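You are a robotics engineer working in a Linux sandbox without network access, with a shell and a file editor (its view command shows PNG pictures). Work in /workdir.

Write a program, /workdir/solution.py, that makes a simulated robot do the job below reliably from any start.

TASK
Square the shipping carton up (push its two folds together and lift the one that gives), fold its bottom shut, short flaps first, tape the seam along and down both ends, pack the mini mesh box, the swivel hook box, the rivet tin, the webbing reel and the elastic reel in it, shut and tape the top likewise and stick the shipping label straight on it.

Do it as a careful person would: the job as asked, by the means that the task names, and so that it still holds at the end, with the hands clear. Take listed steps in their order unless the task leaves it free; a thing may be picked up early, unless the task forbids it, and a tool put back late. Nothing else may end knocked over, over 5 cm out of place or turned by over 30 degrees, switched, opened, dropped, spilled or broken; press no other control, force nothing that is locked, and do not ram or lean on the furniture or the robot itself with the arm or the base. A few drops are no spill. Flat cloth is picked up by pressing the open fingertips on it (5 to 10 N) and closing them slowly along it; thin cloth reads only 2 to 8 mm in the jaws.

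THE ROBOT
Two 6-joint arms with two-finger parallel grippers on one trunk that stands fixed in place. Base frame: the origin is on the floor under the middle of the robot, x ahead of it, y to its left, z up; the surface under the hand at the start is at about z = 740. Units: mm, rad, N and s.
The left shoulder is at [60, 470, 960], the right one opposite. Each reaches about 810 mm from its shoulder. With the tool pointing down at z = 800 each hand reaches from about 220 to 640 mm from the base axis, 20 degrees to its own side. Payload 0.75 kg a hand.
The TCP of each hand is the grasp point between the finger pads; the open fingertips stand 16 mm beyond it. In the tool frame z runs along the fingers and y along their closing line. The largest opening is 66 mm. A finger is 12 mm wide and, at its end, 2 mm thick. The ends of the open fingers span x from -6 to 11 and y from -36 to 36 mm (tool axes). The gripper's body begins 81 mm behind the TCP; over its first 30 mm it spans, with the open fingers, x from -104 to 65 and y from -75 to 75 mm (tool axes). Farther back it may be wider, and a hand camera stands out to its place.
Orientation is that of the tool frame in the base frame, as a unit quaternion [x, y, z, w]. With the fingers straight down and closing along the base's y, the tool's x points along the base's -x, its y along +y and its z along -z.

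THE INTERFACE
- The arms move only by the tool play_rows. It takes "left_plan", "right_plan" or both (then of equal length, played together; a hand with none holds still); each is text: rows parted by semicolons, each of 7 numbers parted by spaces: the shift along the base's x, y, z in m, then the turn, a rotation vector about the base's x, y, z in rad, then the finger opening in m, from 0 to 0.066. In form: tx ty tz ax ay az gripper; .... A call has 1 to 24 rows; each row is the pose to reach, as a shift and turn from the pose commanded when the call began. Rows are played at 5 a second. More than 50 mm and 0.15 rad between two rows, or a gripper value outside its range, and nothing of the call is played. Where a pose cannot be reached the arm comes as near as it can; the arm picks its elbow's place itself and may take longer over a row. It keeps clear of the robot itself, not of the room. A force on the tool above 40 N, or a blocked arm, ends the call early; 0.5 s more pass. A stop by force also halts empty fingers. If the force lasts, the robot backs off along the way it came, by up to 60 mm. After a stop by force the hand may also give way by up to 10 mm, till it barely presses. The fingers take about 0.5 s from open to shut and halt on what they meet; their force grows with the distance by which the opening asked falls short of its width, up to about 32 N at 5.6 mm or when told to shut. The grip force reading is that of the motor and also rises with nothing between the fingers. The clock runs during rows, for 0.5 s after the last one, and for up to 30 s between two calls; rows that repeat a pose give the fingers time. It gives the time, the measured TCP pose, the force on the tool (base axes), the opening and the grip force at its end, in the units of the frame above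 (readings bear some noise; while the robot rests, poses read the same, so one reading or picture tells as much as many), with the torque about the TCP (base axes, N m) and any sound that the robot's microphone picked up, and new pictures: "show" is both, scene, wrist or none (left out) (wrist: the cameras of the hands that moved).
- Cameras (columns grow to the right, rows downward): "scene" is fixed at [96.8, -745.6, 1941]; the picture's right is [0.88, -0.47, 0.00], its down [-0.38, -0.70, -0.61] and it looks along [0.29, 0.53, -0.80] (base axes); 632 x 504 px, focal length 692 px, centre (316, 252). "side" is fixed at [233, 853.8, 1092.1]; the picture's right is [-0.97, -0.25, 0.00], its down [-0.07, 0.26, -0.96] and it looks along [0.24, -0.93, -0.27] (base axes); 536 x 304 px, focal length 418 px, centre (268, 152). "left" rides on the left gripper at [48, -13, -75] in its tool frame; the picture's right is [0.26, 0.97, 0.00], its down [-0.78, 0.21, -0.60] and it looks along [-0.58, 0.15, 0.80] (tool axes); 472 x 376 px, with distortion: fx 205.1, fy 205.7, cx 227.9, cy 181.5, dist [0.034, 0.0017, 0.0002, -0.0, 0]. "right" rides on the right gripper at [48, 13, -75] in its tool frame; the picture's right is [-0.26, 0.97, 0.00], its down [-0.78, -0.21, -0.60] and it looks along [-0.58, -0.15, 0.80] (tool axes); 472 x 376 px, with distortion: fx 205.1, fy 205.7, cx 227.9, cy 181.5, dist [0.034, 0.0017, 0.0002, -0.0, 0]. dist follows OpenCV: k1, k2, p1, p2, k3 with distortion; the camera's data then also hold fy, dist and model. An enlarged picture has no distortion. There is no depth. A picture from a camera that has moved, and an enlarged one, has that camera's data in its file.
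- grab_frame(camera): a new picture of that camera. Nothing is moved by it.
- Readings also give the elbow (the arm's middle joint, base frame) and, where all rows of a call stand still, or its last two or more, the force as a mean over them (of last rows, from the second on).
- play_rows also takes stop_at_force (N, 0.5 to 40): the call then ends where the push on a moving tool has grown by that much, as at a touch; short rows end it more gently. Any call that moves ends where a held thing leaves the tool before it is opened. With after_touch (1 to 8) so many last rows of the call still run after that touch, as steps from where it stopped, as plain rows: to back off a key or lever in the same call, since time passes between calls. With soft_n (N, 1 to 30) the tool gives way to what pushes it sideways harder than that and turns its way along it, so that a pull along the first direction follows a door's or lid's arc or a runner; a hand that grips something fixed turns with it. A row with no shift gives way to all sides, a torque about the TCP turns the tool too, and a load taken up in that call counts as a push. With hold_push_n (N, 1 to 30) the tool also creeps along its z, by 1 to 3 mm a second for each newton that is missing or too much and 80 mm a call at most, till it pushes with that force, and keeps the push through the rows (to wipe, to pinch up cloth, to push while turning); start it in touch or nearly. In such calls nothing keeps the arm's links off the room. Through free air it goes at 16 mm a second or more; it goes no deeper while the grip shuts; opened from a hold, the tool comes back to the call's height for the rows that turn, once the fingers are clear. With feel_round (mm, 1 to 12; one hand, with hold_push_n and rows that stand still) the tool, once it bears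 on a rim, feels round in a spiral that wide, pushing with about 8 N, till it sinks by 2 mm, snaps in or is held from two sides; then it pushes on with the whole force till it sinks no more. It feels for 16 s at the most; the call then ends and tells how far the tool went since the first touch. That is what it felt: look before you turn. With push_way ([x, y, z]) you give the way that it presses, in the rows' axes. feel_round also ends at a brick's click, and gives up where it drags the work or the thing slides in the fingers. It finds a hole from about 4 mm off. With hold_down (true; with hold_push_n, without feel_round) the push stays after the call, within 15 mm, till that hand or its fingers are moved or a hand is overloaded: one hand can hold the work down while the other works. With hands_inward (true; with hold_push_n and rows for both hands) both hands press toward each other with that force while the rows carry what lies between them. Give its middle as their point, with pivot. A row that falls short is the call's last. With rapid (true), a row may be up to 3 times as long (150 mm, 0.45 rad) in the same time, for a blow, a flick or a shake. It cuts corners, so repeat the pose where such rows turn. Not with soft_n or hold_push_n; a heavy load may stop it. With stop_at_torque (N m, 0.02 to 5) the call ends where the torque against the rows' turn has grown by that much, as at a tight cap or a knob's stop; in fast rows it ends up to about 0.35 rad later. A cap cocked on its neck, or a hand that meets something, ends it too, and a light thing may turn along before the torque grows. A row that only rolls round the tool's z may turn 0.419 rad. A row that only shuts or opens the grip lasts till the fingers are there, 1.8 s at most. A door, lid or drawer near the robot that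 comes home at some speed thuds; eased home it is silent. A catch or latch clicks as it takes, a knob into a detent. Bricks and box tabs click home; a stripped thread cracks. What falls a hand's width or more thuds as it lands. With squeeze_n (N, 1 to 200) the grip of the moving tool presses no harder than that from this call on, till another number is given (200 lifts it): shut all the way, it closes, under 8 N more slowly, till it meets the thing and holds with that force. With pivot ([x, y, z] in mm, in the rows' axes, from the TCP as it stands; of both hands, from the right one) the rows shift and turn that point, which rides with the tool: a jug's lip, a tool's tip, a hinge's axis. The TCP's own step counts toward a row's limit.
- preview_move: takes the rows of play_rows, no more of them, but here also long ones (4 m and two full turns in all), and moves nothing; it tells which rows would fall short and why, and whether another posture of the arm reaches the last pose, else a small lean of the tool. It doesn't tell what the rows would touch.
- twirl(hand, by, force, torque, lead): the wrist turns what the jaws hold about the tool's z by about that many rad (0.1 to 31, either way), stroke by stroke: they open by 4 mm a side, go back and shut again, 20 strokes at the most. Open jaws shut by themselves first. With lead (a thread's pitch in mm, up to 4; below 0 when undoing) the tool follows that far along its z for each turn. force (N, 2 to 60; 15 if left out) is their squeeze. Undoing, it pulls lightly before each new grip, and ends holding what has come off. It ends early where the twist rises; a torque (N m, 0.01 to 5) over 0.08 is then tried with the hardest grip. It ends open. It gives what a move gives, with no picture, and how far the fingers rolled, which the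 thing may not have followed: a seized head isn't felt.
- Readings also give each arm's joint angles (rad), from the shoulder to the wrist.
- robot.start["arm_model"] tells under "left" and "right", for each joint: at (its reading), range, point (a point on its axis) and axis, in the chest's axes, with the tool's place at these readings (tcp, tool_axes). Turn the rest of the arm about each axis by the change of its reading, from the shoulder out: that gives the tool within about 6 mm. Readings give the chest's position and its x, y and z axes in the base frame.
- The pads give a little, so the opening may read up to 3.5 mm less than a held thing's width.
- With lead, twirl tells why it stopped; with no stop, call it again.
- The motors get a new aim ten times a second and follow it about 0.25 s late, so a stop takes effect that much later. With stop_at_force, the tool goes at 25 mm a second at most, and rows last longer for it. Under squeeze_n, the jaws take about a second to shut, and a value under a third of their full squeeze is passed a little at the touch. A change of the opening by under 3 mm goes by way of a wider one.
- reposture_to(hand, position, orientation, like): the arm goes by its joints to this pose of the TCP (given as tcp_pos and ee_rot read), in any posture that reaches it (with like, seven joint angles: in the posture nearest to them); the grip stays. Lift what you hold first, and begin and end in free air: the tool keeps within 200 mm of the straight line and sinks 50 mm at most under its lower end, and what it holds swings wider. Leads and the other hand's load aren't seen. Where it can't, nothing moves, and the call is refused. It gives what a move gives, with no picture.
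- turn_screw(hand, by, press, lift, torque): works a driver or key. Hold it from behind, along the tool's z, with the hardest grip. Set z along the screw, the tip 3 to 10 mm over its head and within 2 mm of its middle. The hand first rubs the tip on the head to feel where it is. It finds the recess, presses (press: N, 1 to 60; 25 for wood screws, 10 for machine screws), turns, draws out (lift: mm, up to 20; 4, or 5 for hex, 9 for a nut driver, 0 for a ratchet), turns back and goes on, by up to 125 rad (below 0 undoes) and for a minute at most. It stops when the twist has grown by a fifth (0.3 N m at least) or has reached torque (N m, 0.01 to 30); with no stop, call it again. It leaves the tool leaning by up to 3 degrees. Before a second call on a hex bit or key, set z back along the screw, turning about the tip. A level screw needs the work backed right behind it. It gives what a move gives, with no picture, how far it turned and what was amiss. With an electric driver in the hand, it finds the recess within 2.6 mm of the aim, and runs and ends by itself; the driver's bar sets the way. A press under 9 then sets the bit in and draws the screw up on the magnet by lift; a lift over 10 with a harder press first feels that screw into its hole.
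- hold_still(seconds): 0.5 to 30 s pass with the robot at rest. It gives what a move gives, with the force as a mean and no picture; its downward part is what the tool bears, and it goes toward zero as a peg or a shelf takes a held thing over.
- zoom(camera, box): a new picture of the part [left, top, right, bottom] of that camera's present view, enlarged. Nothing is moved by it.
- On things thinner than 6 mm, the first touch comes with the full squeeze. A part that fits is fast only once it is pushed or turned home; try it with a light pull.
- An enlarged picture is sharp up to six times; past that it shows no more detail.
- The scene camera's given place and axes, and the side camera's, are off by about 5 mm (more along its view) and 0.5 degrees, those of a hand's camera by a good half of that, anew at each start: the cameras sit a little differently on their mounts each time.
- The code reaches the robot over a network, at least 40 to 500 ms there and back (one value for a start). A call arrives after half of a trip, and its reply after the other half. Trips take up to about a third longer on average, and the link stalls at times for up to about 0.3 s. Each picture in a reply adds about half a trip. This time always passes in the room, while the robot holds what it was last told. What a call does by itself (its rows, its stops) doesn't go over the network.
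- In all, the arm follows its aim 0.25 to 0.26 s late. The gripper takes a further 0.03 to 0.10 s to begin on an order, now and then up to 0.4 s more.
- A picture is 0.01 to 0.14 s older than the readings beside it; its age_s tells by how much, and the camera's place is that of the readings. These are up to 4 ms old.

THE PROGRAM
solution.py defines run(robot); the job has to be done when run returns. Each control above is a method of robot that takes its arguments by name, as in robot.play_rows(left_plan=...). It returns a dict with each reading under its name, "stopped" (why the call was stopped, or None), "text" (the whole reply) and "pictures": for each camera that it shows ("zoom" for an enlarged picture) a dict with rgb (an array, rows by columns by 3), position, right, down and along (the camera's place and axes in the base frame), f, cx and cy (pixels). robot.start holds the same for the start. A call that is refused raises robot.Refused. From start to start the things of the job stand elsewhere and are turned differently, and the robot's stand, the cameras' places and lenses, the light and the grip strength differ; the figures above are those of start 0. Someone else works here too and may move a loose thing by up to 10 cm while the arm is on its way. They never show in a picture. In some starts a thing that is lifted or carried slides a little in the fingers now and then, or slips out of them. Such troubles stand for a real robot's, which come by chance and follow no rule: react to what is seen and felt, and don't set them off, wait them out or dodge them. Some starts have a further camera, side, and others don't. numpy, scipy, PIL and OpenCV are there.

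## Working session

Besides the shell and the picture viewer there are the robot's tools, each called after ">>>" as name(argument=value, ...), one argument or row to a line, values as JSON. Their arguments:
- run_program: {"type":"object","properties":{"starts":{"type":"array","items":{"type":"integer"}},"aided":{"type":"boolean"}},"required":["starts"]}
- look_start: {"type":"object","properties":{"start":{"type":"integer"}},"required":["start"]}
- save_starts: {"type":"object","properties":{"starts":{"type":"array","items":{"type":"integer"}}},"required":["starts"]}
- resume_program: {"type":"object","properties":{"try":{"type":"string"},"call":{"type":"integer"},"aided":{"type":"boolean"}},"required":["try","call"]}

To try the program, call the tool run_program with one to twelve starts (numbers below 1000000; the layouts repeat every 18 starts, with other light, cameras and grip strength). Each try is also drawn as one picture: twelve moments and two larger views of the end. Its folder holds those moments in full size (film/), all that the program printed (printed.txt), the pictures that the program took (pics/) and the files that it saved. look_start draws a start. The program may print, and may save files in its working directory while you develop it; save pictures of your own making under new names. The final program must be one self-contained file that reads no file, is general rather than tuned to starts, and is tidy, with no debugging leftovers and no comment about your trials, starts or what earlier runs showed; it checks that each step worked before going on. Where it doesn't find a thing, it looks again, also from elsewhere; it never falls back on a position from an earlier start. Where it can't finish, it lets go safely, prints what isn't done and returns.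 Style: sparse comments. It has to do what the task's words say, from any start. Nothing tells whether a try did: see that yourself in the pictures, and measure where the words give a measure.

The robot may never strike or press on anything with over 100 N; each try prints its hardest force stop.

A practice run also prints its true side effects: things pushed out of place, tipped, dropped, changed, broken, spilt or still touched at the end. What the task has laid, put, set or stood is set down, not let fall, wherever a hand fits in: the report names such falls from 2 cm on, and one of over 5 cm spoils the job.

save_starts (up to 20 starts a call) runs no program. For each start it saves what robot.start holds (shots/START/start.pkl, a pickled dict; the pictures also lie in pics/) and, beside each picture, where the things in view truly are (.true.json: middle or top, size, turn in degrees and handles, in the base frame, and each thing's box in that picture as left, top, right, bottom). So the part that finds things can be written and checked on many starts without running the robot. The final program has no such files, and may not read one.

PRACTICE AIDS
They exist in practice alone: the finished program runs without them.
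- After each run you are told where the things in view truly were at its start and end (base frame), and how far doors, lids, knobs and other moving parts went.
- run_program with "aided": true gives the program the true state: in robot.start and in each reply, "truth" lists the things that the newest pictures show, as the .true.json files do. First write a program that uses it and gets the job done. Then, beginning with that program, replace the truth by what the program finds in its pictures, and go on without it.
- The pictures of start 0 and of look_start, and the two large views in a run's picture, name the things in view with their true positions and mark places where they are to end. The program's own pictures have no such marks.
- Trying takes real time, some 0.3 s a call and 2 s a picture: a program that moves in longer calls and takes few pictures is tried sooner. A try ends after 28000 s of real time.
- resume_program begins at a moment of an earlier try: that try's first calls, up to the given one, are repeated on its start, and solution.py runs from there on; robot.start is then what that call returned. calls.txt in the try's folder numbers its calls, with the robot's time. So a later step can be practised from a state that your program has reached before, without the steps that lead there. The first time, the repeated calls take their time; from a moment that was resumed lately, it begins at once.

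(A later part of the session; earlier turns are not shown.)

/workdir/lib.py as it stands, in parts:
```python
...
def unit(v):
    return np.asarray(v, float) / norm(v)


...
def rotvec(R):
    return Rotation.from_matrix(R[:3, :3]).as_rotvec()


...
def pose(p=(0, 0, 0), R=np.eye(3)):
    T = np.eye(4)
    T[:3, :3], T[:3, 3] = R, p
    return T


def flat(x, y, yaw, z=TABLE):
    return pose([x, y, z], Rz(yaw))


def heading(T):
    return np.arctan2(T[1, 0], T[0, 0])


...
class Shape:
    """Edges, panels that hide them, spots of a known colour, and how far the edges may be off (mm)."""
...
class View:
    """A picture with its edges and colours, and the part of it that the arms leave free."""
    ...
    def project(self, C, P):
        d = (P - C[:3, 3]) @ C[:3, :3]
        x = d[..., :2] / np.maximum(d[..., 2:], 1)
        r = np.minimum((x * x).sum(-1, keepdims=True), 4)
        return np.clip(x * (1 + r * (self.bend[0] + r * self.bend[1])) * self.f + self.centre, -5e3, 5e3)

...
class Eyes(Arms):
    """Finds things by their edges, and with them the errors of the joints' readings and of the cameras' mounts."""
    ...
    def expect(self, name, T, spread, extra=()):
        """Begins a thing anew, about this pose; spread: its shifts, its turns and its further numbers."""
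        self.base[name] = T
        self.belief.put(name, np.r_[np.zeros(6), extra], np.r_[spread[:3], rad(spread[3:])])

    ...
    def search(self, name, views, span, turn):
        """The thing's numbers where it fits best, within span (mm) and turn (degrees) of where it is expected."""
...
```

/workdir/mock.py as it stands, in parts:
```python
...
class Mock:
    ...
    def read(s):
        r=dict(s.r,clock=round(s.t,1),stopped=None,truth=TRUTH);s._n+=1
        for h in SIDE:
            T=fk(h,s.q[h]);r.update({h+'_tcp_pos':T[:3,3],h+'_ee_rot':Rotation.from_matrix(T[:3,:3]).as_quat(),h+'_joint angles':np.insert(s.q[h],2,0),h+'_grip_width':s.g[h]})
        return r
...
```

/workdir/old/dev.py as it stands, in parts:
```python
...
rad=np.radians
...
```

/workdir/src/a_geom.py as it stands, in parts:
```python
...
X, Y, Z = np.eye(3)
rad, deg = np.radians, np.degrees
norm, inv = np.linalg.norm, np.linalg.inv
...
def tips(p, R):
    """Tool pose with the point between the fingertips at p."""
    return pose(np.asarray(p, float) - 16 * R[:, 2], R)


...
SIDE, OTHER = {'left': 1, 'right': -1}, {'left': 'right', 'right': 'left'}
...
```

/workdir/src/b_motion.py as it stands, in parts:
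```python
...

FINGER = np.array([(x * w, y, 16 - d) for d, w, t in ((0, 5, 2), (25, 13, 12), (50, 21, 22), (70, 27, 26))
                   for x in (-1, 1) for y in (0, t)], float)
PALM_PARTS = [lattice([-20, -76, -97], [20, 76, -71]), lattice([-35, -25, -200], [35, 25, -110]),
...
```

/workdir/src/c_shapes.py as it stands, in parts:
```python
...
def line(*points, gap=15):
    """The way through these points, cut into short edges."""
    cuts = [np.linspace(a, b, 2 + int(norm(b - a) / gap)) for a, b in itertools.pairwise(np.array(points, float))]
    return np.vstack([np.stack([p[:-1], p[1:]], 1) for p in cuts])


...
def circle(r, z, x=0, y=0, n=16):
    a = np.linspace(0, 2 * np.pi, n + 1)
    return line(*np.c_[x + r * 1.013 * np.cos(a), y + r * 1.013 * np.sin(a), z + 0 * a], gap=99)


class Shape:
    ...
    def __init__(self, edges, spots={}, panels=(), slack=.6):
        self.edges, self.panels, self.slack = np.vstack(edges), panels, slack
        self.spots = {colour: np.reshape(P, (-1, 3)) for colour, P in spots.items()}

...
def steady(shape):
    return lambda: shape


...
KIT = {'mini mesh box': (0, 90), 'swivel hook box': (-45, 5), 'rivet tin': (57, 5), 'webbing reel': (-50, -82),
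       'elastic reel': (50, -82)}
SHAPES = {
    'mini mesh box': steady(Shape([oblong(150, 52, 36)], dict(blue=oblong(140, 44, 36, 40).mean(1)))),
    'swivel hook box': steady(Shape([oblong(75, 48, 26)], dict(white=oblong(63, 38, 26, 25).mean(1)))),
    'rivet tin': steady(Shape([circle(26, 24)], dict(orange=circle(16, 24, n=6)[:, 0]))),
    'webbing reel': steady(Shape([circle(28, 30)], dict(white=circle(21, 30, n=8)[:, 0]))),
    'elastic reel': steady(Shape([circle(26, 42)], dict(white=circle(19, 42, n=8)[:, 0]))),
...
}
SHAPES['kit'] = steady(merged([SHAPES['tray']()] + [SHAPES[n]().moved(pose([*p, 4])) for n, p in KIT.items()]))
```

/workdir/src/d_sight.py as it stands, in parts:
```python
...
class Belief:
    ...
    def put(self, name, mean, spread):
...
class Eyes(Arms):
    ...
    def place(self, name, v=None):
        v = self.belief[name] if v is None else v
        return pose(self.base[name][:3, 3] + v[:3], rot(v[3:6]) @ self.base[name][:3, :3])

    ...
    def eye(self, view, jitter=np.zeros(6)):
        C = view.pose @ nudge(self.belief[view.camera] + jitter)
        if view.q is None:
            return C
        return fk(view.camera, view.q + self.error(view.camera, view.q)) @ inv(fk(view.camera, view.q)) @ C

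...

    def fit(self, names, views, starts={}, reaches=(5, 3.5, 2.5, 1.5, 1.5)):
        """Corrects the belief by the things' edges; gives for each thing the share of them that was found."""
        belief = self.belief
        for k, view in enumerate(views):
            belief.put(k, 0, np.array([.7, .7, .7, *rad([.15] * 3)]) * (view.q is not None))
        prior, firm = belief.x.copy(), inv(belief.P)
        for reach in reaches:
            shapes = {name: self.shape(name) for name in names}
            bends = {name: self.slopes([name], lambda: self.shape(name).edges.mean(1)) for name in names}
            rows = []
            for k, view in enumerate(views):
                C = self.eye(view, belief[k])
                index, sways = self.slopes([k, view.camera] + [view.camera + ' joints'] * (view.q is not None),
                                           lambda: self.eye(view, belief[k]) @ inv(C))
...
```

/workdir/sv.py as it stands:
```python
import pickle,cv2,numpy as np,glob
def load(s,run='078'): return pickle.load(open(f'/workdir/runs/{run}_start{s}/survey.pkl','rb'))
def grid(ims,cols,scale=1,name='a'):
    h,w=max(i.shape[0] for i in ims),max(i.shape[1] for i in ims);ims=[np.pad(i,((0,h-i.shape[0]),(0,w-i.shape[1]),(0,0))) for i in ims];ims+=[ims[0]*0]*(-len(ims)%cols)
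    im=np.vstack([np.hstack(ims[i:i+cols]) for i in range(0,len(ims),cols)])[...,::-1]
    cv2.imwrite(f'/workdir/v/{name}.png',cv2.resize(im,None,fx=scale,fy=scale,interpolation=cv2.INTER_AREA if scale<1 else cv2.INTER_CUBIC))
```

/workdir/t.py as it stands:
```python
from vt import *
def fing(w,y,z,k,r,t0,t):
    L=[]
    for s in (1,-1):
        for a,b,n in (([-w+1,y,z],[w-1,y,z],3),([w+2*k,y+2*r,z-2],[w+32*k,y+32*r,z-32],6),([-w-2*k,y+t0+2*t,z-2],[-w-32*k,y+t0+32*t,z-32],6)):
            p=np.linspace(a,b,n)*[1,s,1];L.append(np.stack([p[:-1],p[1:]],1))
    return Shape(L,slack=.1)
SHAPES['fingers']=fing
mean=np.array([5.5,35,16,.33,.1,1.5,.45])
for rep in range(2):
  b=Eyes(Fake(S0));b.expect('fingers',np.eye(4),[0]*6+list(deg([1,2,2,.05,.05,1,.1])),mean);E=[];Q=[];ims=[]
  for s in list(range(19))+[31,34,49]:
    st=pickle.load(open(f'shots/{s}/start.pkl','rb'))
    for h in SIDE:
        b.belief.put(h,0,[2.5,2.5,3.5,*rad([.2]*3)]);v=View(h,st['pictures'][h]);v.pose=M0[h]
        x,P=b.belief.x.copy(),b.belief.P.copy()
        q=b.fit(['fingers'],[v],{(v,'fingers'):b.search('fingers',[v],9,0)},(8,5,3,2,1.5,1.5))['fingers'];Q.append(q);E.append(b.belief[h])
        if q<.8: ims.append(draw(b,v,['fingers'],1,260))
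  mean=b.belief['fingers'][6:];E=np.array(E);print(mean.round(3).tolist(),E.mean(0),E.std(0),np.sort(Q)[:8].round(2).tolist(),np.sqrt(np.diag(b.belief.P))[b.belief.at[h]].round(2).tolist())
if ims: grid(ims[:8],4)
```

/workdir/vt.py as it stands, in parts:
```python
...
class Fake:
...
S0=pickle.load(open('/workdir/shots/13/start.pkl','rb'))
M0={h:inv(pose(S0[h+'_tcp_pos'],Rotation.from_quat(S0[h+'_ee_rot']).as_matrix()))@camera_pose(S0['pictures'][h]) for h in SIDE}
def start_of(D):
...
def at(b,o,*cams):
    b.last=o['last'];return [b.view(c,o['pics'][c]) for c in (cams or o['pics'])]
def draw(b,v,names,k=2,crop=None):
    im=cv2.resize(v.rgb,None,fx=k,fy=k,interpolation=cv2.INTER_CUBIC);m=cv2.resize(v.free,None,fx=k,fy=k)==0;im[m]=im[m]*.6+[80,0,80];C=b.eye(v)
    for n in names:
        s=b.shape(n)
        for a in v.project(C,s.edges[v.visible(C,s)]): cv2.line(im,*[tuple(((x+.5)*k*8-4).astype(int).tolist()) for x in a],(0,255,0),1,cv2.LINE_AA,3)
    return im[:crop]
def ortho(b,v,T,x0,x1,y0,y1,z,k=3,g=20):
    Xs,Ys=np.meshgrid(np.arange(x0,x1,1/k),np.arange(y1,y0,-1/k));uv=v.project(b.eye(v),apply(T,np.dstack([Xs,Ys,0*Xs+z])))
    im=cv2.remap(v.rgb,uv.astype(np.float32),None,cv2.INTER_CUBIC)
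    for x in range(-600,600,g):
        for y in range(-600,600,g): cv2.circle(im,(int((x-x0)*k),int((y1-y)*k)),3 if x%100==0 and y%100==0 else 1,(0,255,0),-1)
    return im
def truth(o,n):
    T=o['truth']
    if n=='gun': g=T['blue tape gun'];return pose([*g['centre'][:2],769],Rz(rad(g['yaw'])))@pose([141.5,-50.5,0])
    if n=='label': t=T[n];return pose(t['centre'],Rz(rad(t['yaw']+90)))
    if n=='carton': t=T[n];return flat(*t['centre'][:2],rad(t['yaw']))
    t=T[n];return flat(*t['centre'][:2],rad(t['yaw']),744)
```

View /workdir/v/a.png

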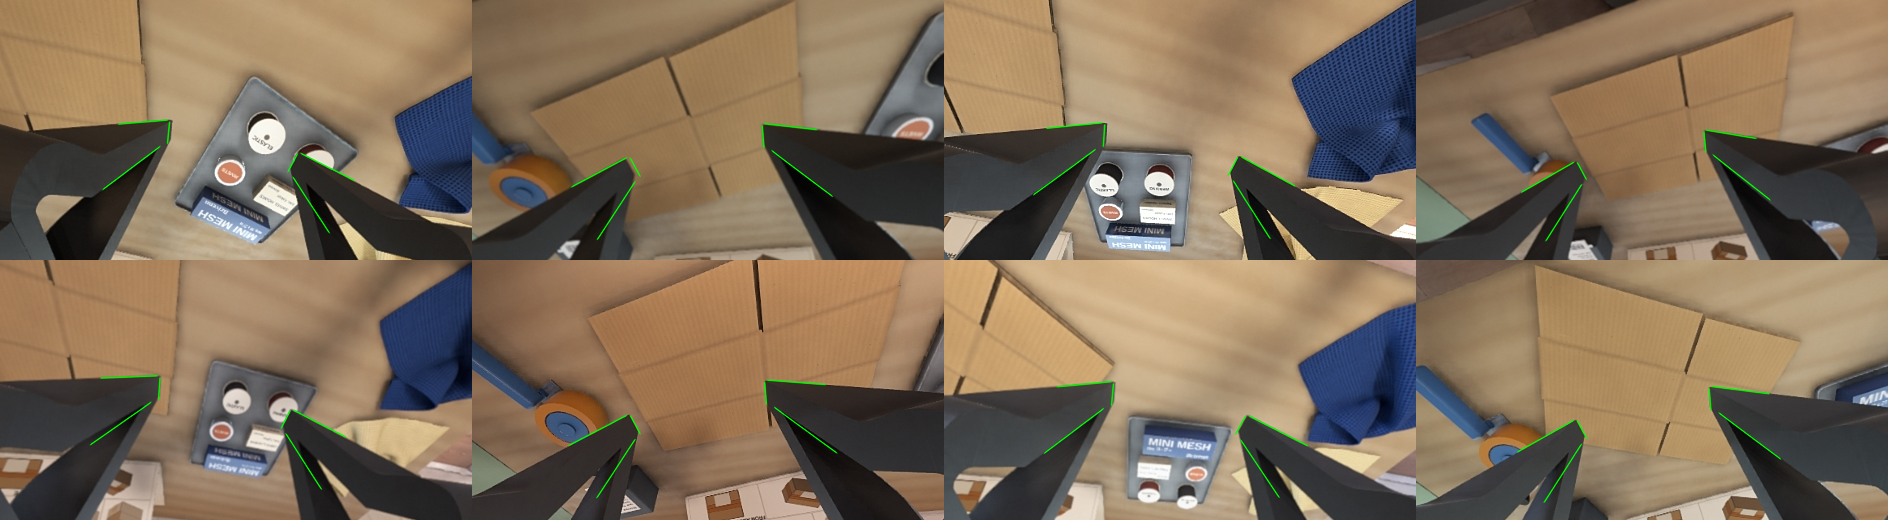

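```bash
cd /workdir; python3 - <<'E'
s=open('t.py').read()
s=s.replace("for rep in range(2):","""PX={'left':{-1:[(164.5,123.5),(163,143),(107,253),(80,130)],1:[(297,157),(290,172),(305,253),(400,214)]},'right':{-1:[(160,151),(168,167),(151,253),(80,190)],1:[(301.5,114),(302,135),(368,253),(400,116)]}}
def f(p):
    r=list((p[:7]-mean)/[1,2,2,.2,.2,1,.2])+list(p[7:]/3);E=fing(*p[:7]).edges
    for i,h in enumerate(SIDE):
        v=View(h,S0['pictures'][h]) if h not in VV else VV[h];VV[h]=v
        for k,s in enumerate((1,-1)):
            a,b,c,d=np.array(PX[h][s],float);uv=v.project(M0[h]@pose(p[7+3*i:10+3*i]),E[12*k:12*k+12,0])
            for U,(m,n) in ((uv[:2],(a,b)),(uv[2:7],(b,c)),(uv[7:],(a,d))): r+=list((U-m)@unit((n-m)[::-1]*[1,-1]))
    return np.array(r)
VV={};r=least_squares(f,np.r_[mean,np.zeros(6)]);print(r.x.round(2).tolist(),r.cost);mean=r.x[:7]
for rep in range(3):""").replace("deg([1,2,2,.05,.05,1,.1])","deg([.3,1,1,.01,.01,.5,.02])").replace("(8,5,3,2,1.5,1.5)","(6,4,3,2,1.5,1.5)")
open('t.py','w').write(s)
E
python3 t.py
```

```text
[-3.83, 33.8, 16.38, -0.24, 0.02, 3.18, 0.39, -1.69, 1.35, -0.99, -0.52, 4.3, 4.1] 58.364983722980085
[-4.893, 34.606, 19.191, -0.236, 0.037, 3.297, 0.342] [ 0.6  1.8  1.8 -0.   0.  -0. ] [2.  1.9 3.  0.  0.  0. ] [0.5, 0.58, 0.62, 0.65, 0.65, 0.65, 0.69, 0.73] [0.41, 0.52, 0.78, 0.0, 0.0, 0.0]
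[-5.198, 35.1, 20.398, -0.239, 0.047, 3.243, 0.32] [ 0.7  0.9  1.3 -0.   0.  -0. ] [2.  1.9 3.1 0.  0.  0. ] [0.46, 0.46, 0.62, 0.65, 0.81, 0.81, 0.81, 0.85] [0.42, 0.52, 0.79, 0.0, 0.0, 0.0]
[-5.271, 35.296, 20.964, -0.242, 0.05, 3.223, 0.307] [ 0.7  0.5  1.1 -0.   0.  -0. ] [2.  1.9 3.2 0.  0.  0. ] [0.42, 0.46, 0.62, 0.65, 0.81, 0.81, 0.85, 0.85] [0.42, 0.51, 0.8, 0.0, 0.0, 0.0]
```

```bash
cd /workdir; cat > t.py <<'E'
from vt import *
def fing(w,y,x,k,r,t0,t,k2):
    L=[];z=16
    for s in (1,-1):
        for a,b,n in (([x-w+1,y,z],[x+w-1,y,z],3),([x-w-2*k,y+2*r,z-2],[x-w-32*k,y+32*r,z-32],6),([x+w+2*k2,y+t0+2*t,z-2],[x+w+32*k2,y+t0+32*t,z-32],6)):
            p=np.linspace(a,b,n)*[1,s,1];L.append(np.stack([p[:-1],p[1:]],1))
    return Shape(L,slack=.1)
SHAPES['fingers']=fing
mean=np.array([5.2,33.6,2.3,.24,.05,3,.33,.24])
for rep in range(4):
  b=Eyes(Fake(S0));b.expect('fingers',np.eye(4),[0]*6+list(deg([.3,1,1,.01,.01,.5,.02,.02])),mean);E=[];Q=[];ims=[]
  for s in list(range(19))+[31,34,49]:
    st=pickle.load(open(f'shots/{s}/start.pkl','rb'))
    for h in SIDE:
        b.belief.put(h,0,[2.,2.,3.3,*rad([.2]*3)]);v=View(h,st['pictures'][h]);v.pose=M0[h]
        x,P=b.belief.x.copy(),b.belief.P.copy()
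        q=b.fit(['fingers'],[v],{(v,'fingers'):b.search('fingers',[v],9,0)},(8,6,4,3,2,1.5,1.5))['fingers'];Q.append(q)
        if q<.8: ims.append(draw(b,v,['fingers'],1,260));b.belief.x,b.belief.P=x,P
        else: E.append(b.belief[h])
  mean=b.belief['fingers'][6:];E=np.array(E);print(mean.round(3).tolist(),E.mean(0),E.std(0),np.sort(Q)[:8].round(2).tolist())
if ims: grid(ims[:8],4)
print(fing(*mean).edges[[0,1,2,6,7,11]].round(2).tolist())
E
python3 t.py
```

```text
[5.015, 33.245, 3.197, 0.261, 0.057, 2.758, 0.335, 0.231] [ 0.6  0.2  1.1 -0.   0.  -0. ] [1.7 1.8 3.4 0.  0.  0. ] [0.58, 0.81, 0.81, 0.85, 0.85, 0.85, 0.88, 0.88]
[4.953, 33.198, 3.398, 0.28, 0.063, 2.635, 0.344, 0.228] [ 0.6  0.   1.1  0.   0.  -0. ] [1.7 1.8 3.5 0.  0.  0. ] [0.58, 0.81, 0.85, 0.88, 0.88, 0.88, 0.88, 0.88]
[4.919, 33.183, 3.472, 0.296, 0.069, 2.57, 0.353, 0.225] [ 0.6 -0.   1.1  0.   0.  -0. ] [1.7 1.8 3.5 0.  0.  0. ] [0.5, 0.81, 0.81, 0.88, 0.88, 0.88, 0.88, 0.88]
[4.898, 33.176, 3.512, 0.309, 0.075, 2.536, 0.361, 0.223] [ 0.6 -0.   1.1  0.   0.  -0. ] [1.7 1.8 3.5 0.  0.  0. ] [0.58, 0.81, 0.85, 0.88, 0.88, 0.88, 0.88, 0.88]
[[[-0.39, 33.18, 16.0], [3.51, 33.18, 16.0]], [[3.51, 33.18, 16.0], [7.41, 33.18, 16.0]], [[-2.0, 33.32, 14.0], [-3.85, 33.77, 8.0]], [[-9.41, 35.12, -10.0], [-11.26, 35.56, -16.0]], [[8.86, 36.43, 14.0], [10.19, 38.6, 8.0]], [[14.2, 45.09, -10.0], [15.54, 47.26, -16.0]]]
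```

```bash
cd /workdir; python3 - <<'E'
s=open('src/c_shapes.py').read()
s=s.replace("""    'label':""","""    'fingers': steady(Shape([line(*np.multiply(ends, [1, s, 1]), gap=6) for s in (1, -1) for ends in (
        ([-.4, 33.2, 16], [7.4, 33.2, 16]), ([-2, 33.3, 14], [-11.3, 35.6, -16]), ([8.9, 36.4, 14], [15.5, 47.3, -16]))], slack=.1)),
    'label':""")
open('src/c_shapes.py','w').write(s)
s=open('src/b_motion.py').read()
s=s.replace("""FINGER = np.array([(x * w, y, 16 - d) for d, w, t in ((0, 5, 2), (25, 13, 12), (50, 21, 22), (70, 27, 26))
                   for x in (-1, 1) for y in (0, t)], float)""","""FINGER = np.array([(x, y, 16 - d) for d, *xs, t in ((0, -2, 8, 3), (25, -10, 14, 12), (50, -19, 21, 22), (70, -26, 27, 26))
                   for x in xs for y in (d / 14, t)], float)""")
open('src/b_motion.py','w').write(s)
s=open('src/a_geom.py').read()
s=s.replace("- 16 * R[:, 2], R)","- R @ TIP, R)").replace("rad, deg =","TIP = np.array([3., 0, 16])\nrad, deg =")
open('src/a_geom.py','w').write(s)
s=open('src/d_sight.py').read()
s=s.replace("def fit(self, names, views, starts={}, reaches=(5, 3.5, 2.5, 1.5, 1.5)):","def fit(self, names, views, starts={}, reaches=(5, 3.5, 2.5, 1.5, 1.5)):")
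s+='''
    def attempt(self, names, views, least=.5, **options):
        """A fit that counts only where enough of the edges were found."""
        self.loosen(views)
        before = self.belief.x.copy(), self.belief.P.copy()
        shares = self.fit(names, views, **options)
        if np.median(list(shares.values())) >= least:
            return shares
        self.belief.x, self.belief.P = before

    def loosen(self, views):
        for k, view in enumerate(views):
            self.belief.put(k, 0, np.array([.7, .7, .7, *rad([.15] * 3)]) * (view.q is not None))

    def sight_fingers(self, h, picture):
        """Takes the camera's seat on the hand from where the open fingers show."""
        view = View(h, picture)
        view.pose = self.mount[h]
        self.expect('fingers', np.eye(4), [0] * 6)
        return self.attempt(['fingers'], [view], .78, starts={(view, 'fingers'): self.search('fingers', [view], 9, 0)},
                            reaches=(8, 6, 4, 3, 2, 1.5, 1.5))
'''
s=s.replace('''        for k, view in enumerate(views):
            belief.put(k, 0, np.array([.7, .7, .7, *rad([.15] * 3)]) * (view.q is not None))
        prior''','''        prior''')
open('src/d_sight.py','w').write(s)
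E
cat > t.py <<'E'
from vt import *
ims=[]
def gun(z,r1,r2,x,y): return Shape([circle(r1,z,x,y,20),circle(r2,z,x,y)],dict(blue=circle(25,z,x,y,6)[:,0],orange=circle(46,z,x,y,8)[:,0]))
SHAPES['gun']=gun
for s in (3,9,10,12,16,17):
    D=load(s);b=Eyes(Fake(start_of(D)));ok=[b.sight_fingers(h,D[0]['pics'][h]) for h in SIDE]
    b.expect('gun',truth(D[7],'gun'),[.5,.5,0,0,0,.3,*deg([3,1,1,1,1])],[24,55,37.5,-108,58]);b.expect('label',truth(D[7],'label'),[.5,.5,1,1,1,.3]);o='';V={}
    for k in (7,0,4,5,6):
        v,=at(b,D[k],'right');V[k]=v;names=['gun'] if k in(7,5) else ['label'] if k==6 else ['gun','label']
        q=b.attempt(names,[v],.3,starts={(v,n):b.search(n,[v],40 if k in(7,0) else 12,6) for n in names});o+=str(np.array(list((q or {}).values())))
    print(s,[bool(x) for x in ok],o,b.belief['gun'][6:],b.belief['label'][:3],deg(b.belief['label'][3:]),deg(b.belief['right joints'][:6]))
    if s==3:
        ims=[ortho(b,V[7],b.place('gun'),-310,40,-30,125,24,2.7,10),ortho(b,V[4],b.place('gun'),-310,40,-30,125,11,2.7,10),ortho(b,V[5],b.place('gun'),-310,40,-30,125,24,2.7,10),np.hstack([ortho(b,V[k],b.place('label'),-85,90,-77,78,0,2.7,10) for k in(6,0)])]
grid(ims,2)
E
python3 t.py
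```

```text
3 [True, True] [0.9][0.9 0.9][0.9 0.9][0.9][0.9] [  25.2   53.7   36.9 -106.9   58.6] [-0.1 -0.1 -0.2] [ 0.  -0.5  0.1] [-0.8 -0.3  0.5  2.  -0.9  1.8]
9 [True, True] [0.9][0.9 0.9][0.9 0.9][0.9][0.9] [  24.8   53.7   36.7 -106.6   58.4] [-0.2 -0.  -0.2] [ 0.1 -0.7  0. ] [-0.9 -0.2  0.5  2.3 -0.7  2.7]
10 [True, True] [0.9][0.9 0.9][0.9 0.9][0.9][0.9] [  24.6   53.8   37.  -106.9   58.9] [-0.3  0.  -0.2] [ 0.2 -0.4 -0. ] [-1.  -0.1  0.2  2.7 -0.1  0.2]
12 [True, True] [0.9][0.9 0.8][0.9 0.9][0.9][0.8] [  23.2   54.5   37.4 -107.5   58.4] [-0.2 -0.1  0. ] [ 0.5 -1.  -0. ] [ 0.3  0.2 -0.3 -1.4  1.7  1.3]
16 [True, True] [0.9][0.9 0.9][0.9 0.8][0.8][0.9] [  26.2   53.6   36.6 -106.5   58.2] [-0.1 -0.1 -0.4] [-0.  -0.3 -0. ] [ 0.1 -0.5  0.8 -0.4 -1.7 -2.1]
17 [True, True] [0.9][0.9 0.9][0.9 0.9][0.9][0.9] [  25.    53.8   37.1 -106.8   58.5] [-0.2  0.1 -0.2] [ 0.1 -0.5 -0. ] [-0.2  0.   0.   0.6  0.   1.6]
```

View /workdir/v/a.png

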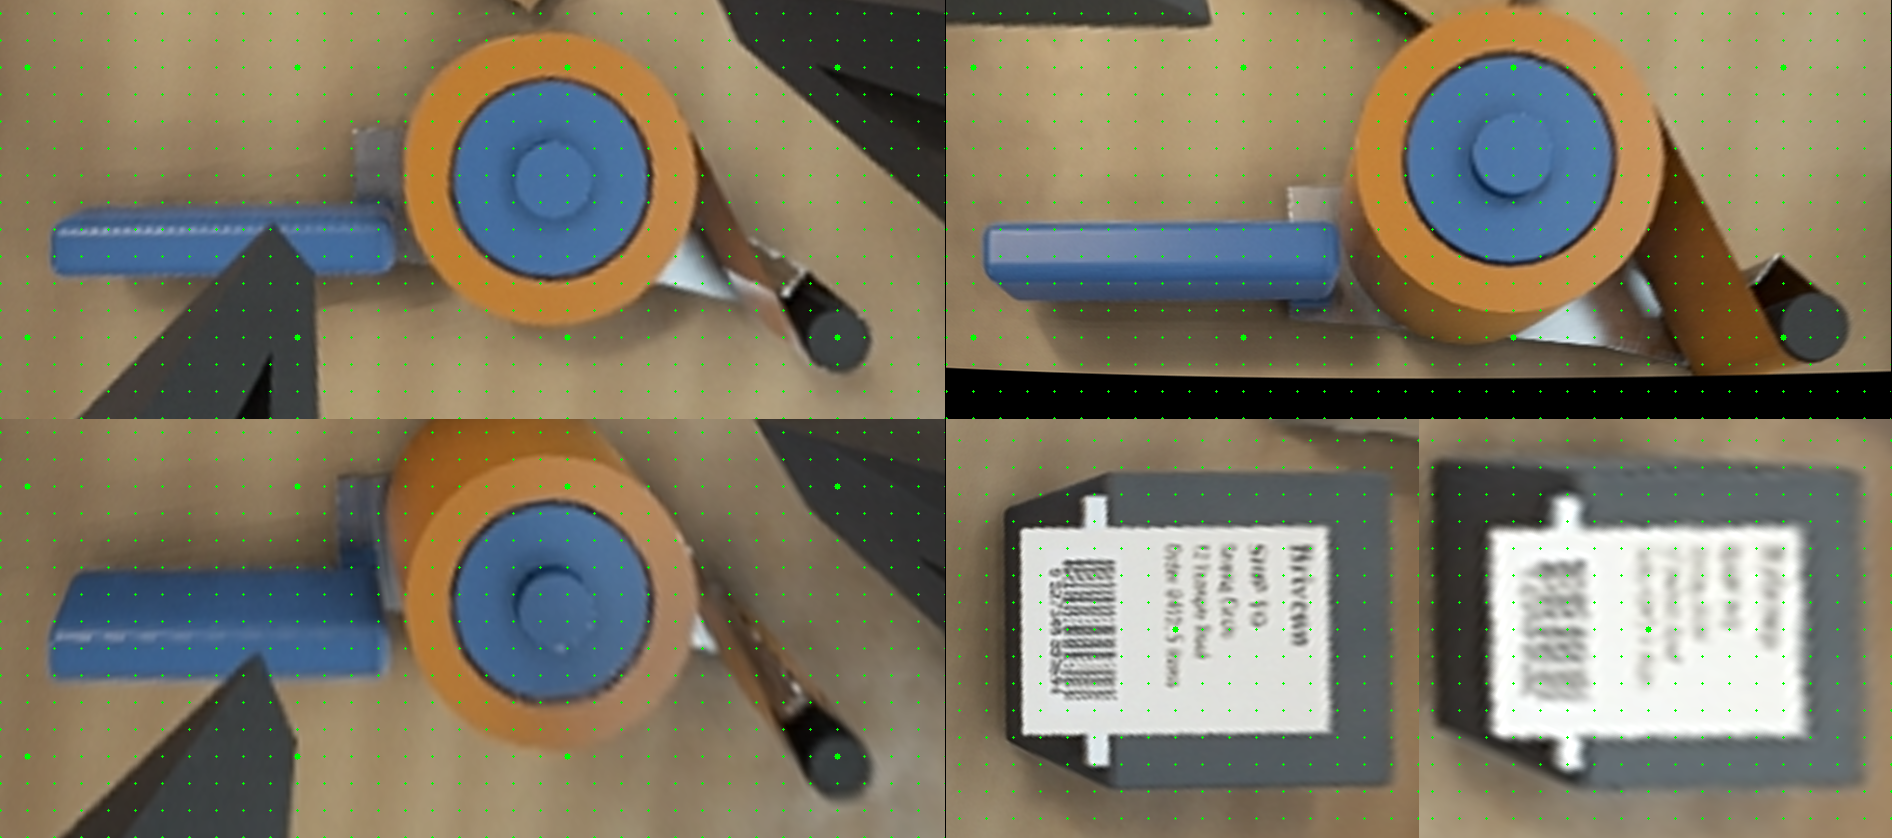

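```bash
cd /workdir; python3 - <<'E'
s=open('src/c_shapes.py').read()
a=s.index("    'gun':");b=s.index("}\nSHAPES['kit']")
s=s[:a]+"""    'gun': steady(Shape([circle(53.8, 25, -106.8, 58.5, 20), circle(37, 25, -106.8, 58.5), circle(12.3, 25, n=8),
                         line([-285, 24, 16], [-175, 24, 16], gap=25), line([-285, 43, 16], [-175, 43, 16], gap=25)],
                        dict(blue=[[-107, 35, 25], [-107, 82, 25], [-200, 33, 17], [-240, 33, 17], [-280, 33, 17]],
                             orange=circle(46, 25, -106.8, 58.5, 8)[:, 0], dark=[0, 0, 25]), slack=[.6, .6, 1, 3, 3])),
"""+s[b:]
s=s.replace("""        self.edges, self.panels, self.slack = np.vstack(edges), panels, slack
""","""        self.edges, self.panels = np.vstack(edges), panels
        self.slack = np.concatenate([s + np.zeros(len(e)) for e, s in zip(edges, slack if isinstance(slack, list) else
                                                                          itertools.repeat(slack))])
""")
open('src/c_shapes.py','w').write(s)
s=open('src/d_sight.py').read()
s+='''
    def locate(self, name, views, span, turn, least=.5):
        """Searches the thing in each view by itself and fits it."""
        return self.attempt([name], views, least, starts={(v, name): self.search(name, [v], span, turn) for v in views})

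    def locate_kit(self, view, span, turn):
        names = ['tray', *KIT]
        self.expect('kit', self.place('tray'), [0] * 6)
        move = self.place('kit', self.search('kit', [view], span, turn)) @ inv(self.place('kit'))
        starts = {(view, n): self.numbers(n, move @ self.place(n)) for n in names}
        return self.attempt(names, [view], starts=starts)

    def numbers(self, name, T):
        return np.r_[(T - self.base[name])[:3, 3], rotvec(T @ inv(self.base[name])), self.belief[name][6:]]
'''
open('src/d_sight.py','w').write(s)
E
cat >> vt.py <<'E'
def calibrated(s):
    D=load(s);b=Eyes(Fake(start_of(D)));ok=[b.sight_fingers(h,D[0]['pics'][h]) for h in SIDE]
    v,=at(b,D[0],'left');b.expect('kit',flat(530,350,0),[0]*6);T=b.place('kit',b.search('kit',[v],230,180))
    b.expect('tray',T,[30,30,0,0,0,10])
    for n,p in KIT.items(): b.expect(n,T@pose([*p,4]),[30,30,0,0,0,10*('box' in n)])
    for k in (0,1,2,3): ok.append(b.locate_kit(at(b,D[k],'left')[0],45 if k else 5,8))
    v,=at(b,D[0],'right')
    for n,T,span,turn in (('gun',flat(550,-420,0,769),200,60),('label',flat(660,-370,0,815),160,60)):
        b.expect(n,T,[0]*6);b.expect(n,b.place(n,b.search(n,[v],span,turn)),[30,30,0,0,0,10]);ok.append(b.attempt([n],[v]))
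    for k,n in ((4,'gun'),(5,'gun'),(6,'label'),(7,'gun')): ok.append(b.locate(n,at(b,D[k]),40,8))
    return D,b,ok
E
cat > t.py <<'E'
from vt import *
ims=[]
for s in (0,3,5,9,10,12,16,17):
    D,b,ok=calibrated(s)
    print(s,[bool(x) for x in ok].count(False),*[(b.place(n)-truth(D[7],n))[:3,3] for n in('rivet tin','gun','label')],[round(deg(heading(b.place(n))-heading(truth(D[7],n))),1) for n in('gun','label')])
    if s in(3,):
        for k in (8,9,10): ims+=[ortho(b,v,truth(D[0],'carton'),-140,310,-150,150,12,2.1,10) for v in at(b,D[k],*[h for h in SIDE if h in D[k]['pics']])]
grid(ims,2)
E
python3 t.py
```

```text
0 0 [ 1.  -6.6  0. ] [-0.4 -1.5  0. ] [-4.4 -2.2  0. ] [np.float64(-0.2), np.float64(0.1)]
3 0 [0.4 3.2 0. ] [2.4 7.7 0. ] [-0.3  8.3  0. ] [np.float64(0.4), np.float64(1.3)]
5 0 [ 1.3 -1.1  0. ] [ 3.9 13.4  0. ] [-1.1 12.8  0. ] [np.float64(1.4), np.float64(1.5)]
9 0 [-0.6 -0.9  0. ] [ 1.2 11.1  0. ] [-0.4  9.6  0. ] [np.float64(1.2), np.float64(1.0)]
10 0 [-4.8  1.   0. ] [-0.1  7.4  0. ] [-2.5  8.8  0. ] [np.float64(-0.2), np.float64(0.4)]
12 0 [0.2 0.7 0. ] [-5.9 -3.8  0. ] [-8.6 -3.6  0. ] [np.float64(-1.1), np.float64(-0.3)]
16 0 [ 0.3 -4.   0. ] [ 7.  -1.9  0. ] [ 4.  -1.8  0. ] [np.float64(-0.8), np.float64(-0.6)]
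17 0 [2.4 1.2 0. ] [-0.4  0.7  0. ] [-1.8  2.6  0. ] [np.float64(-1.1), np.float64(-0.4)]
```

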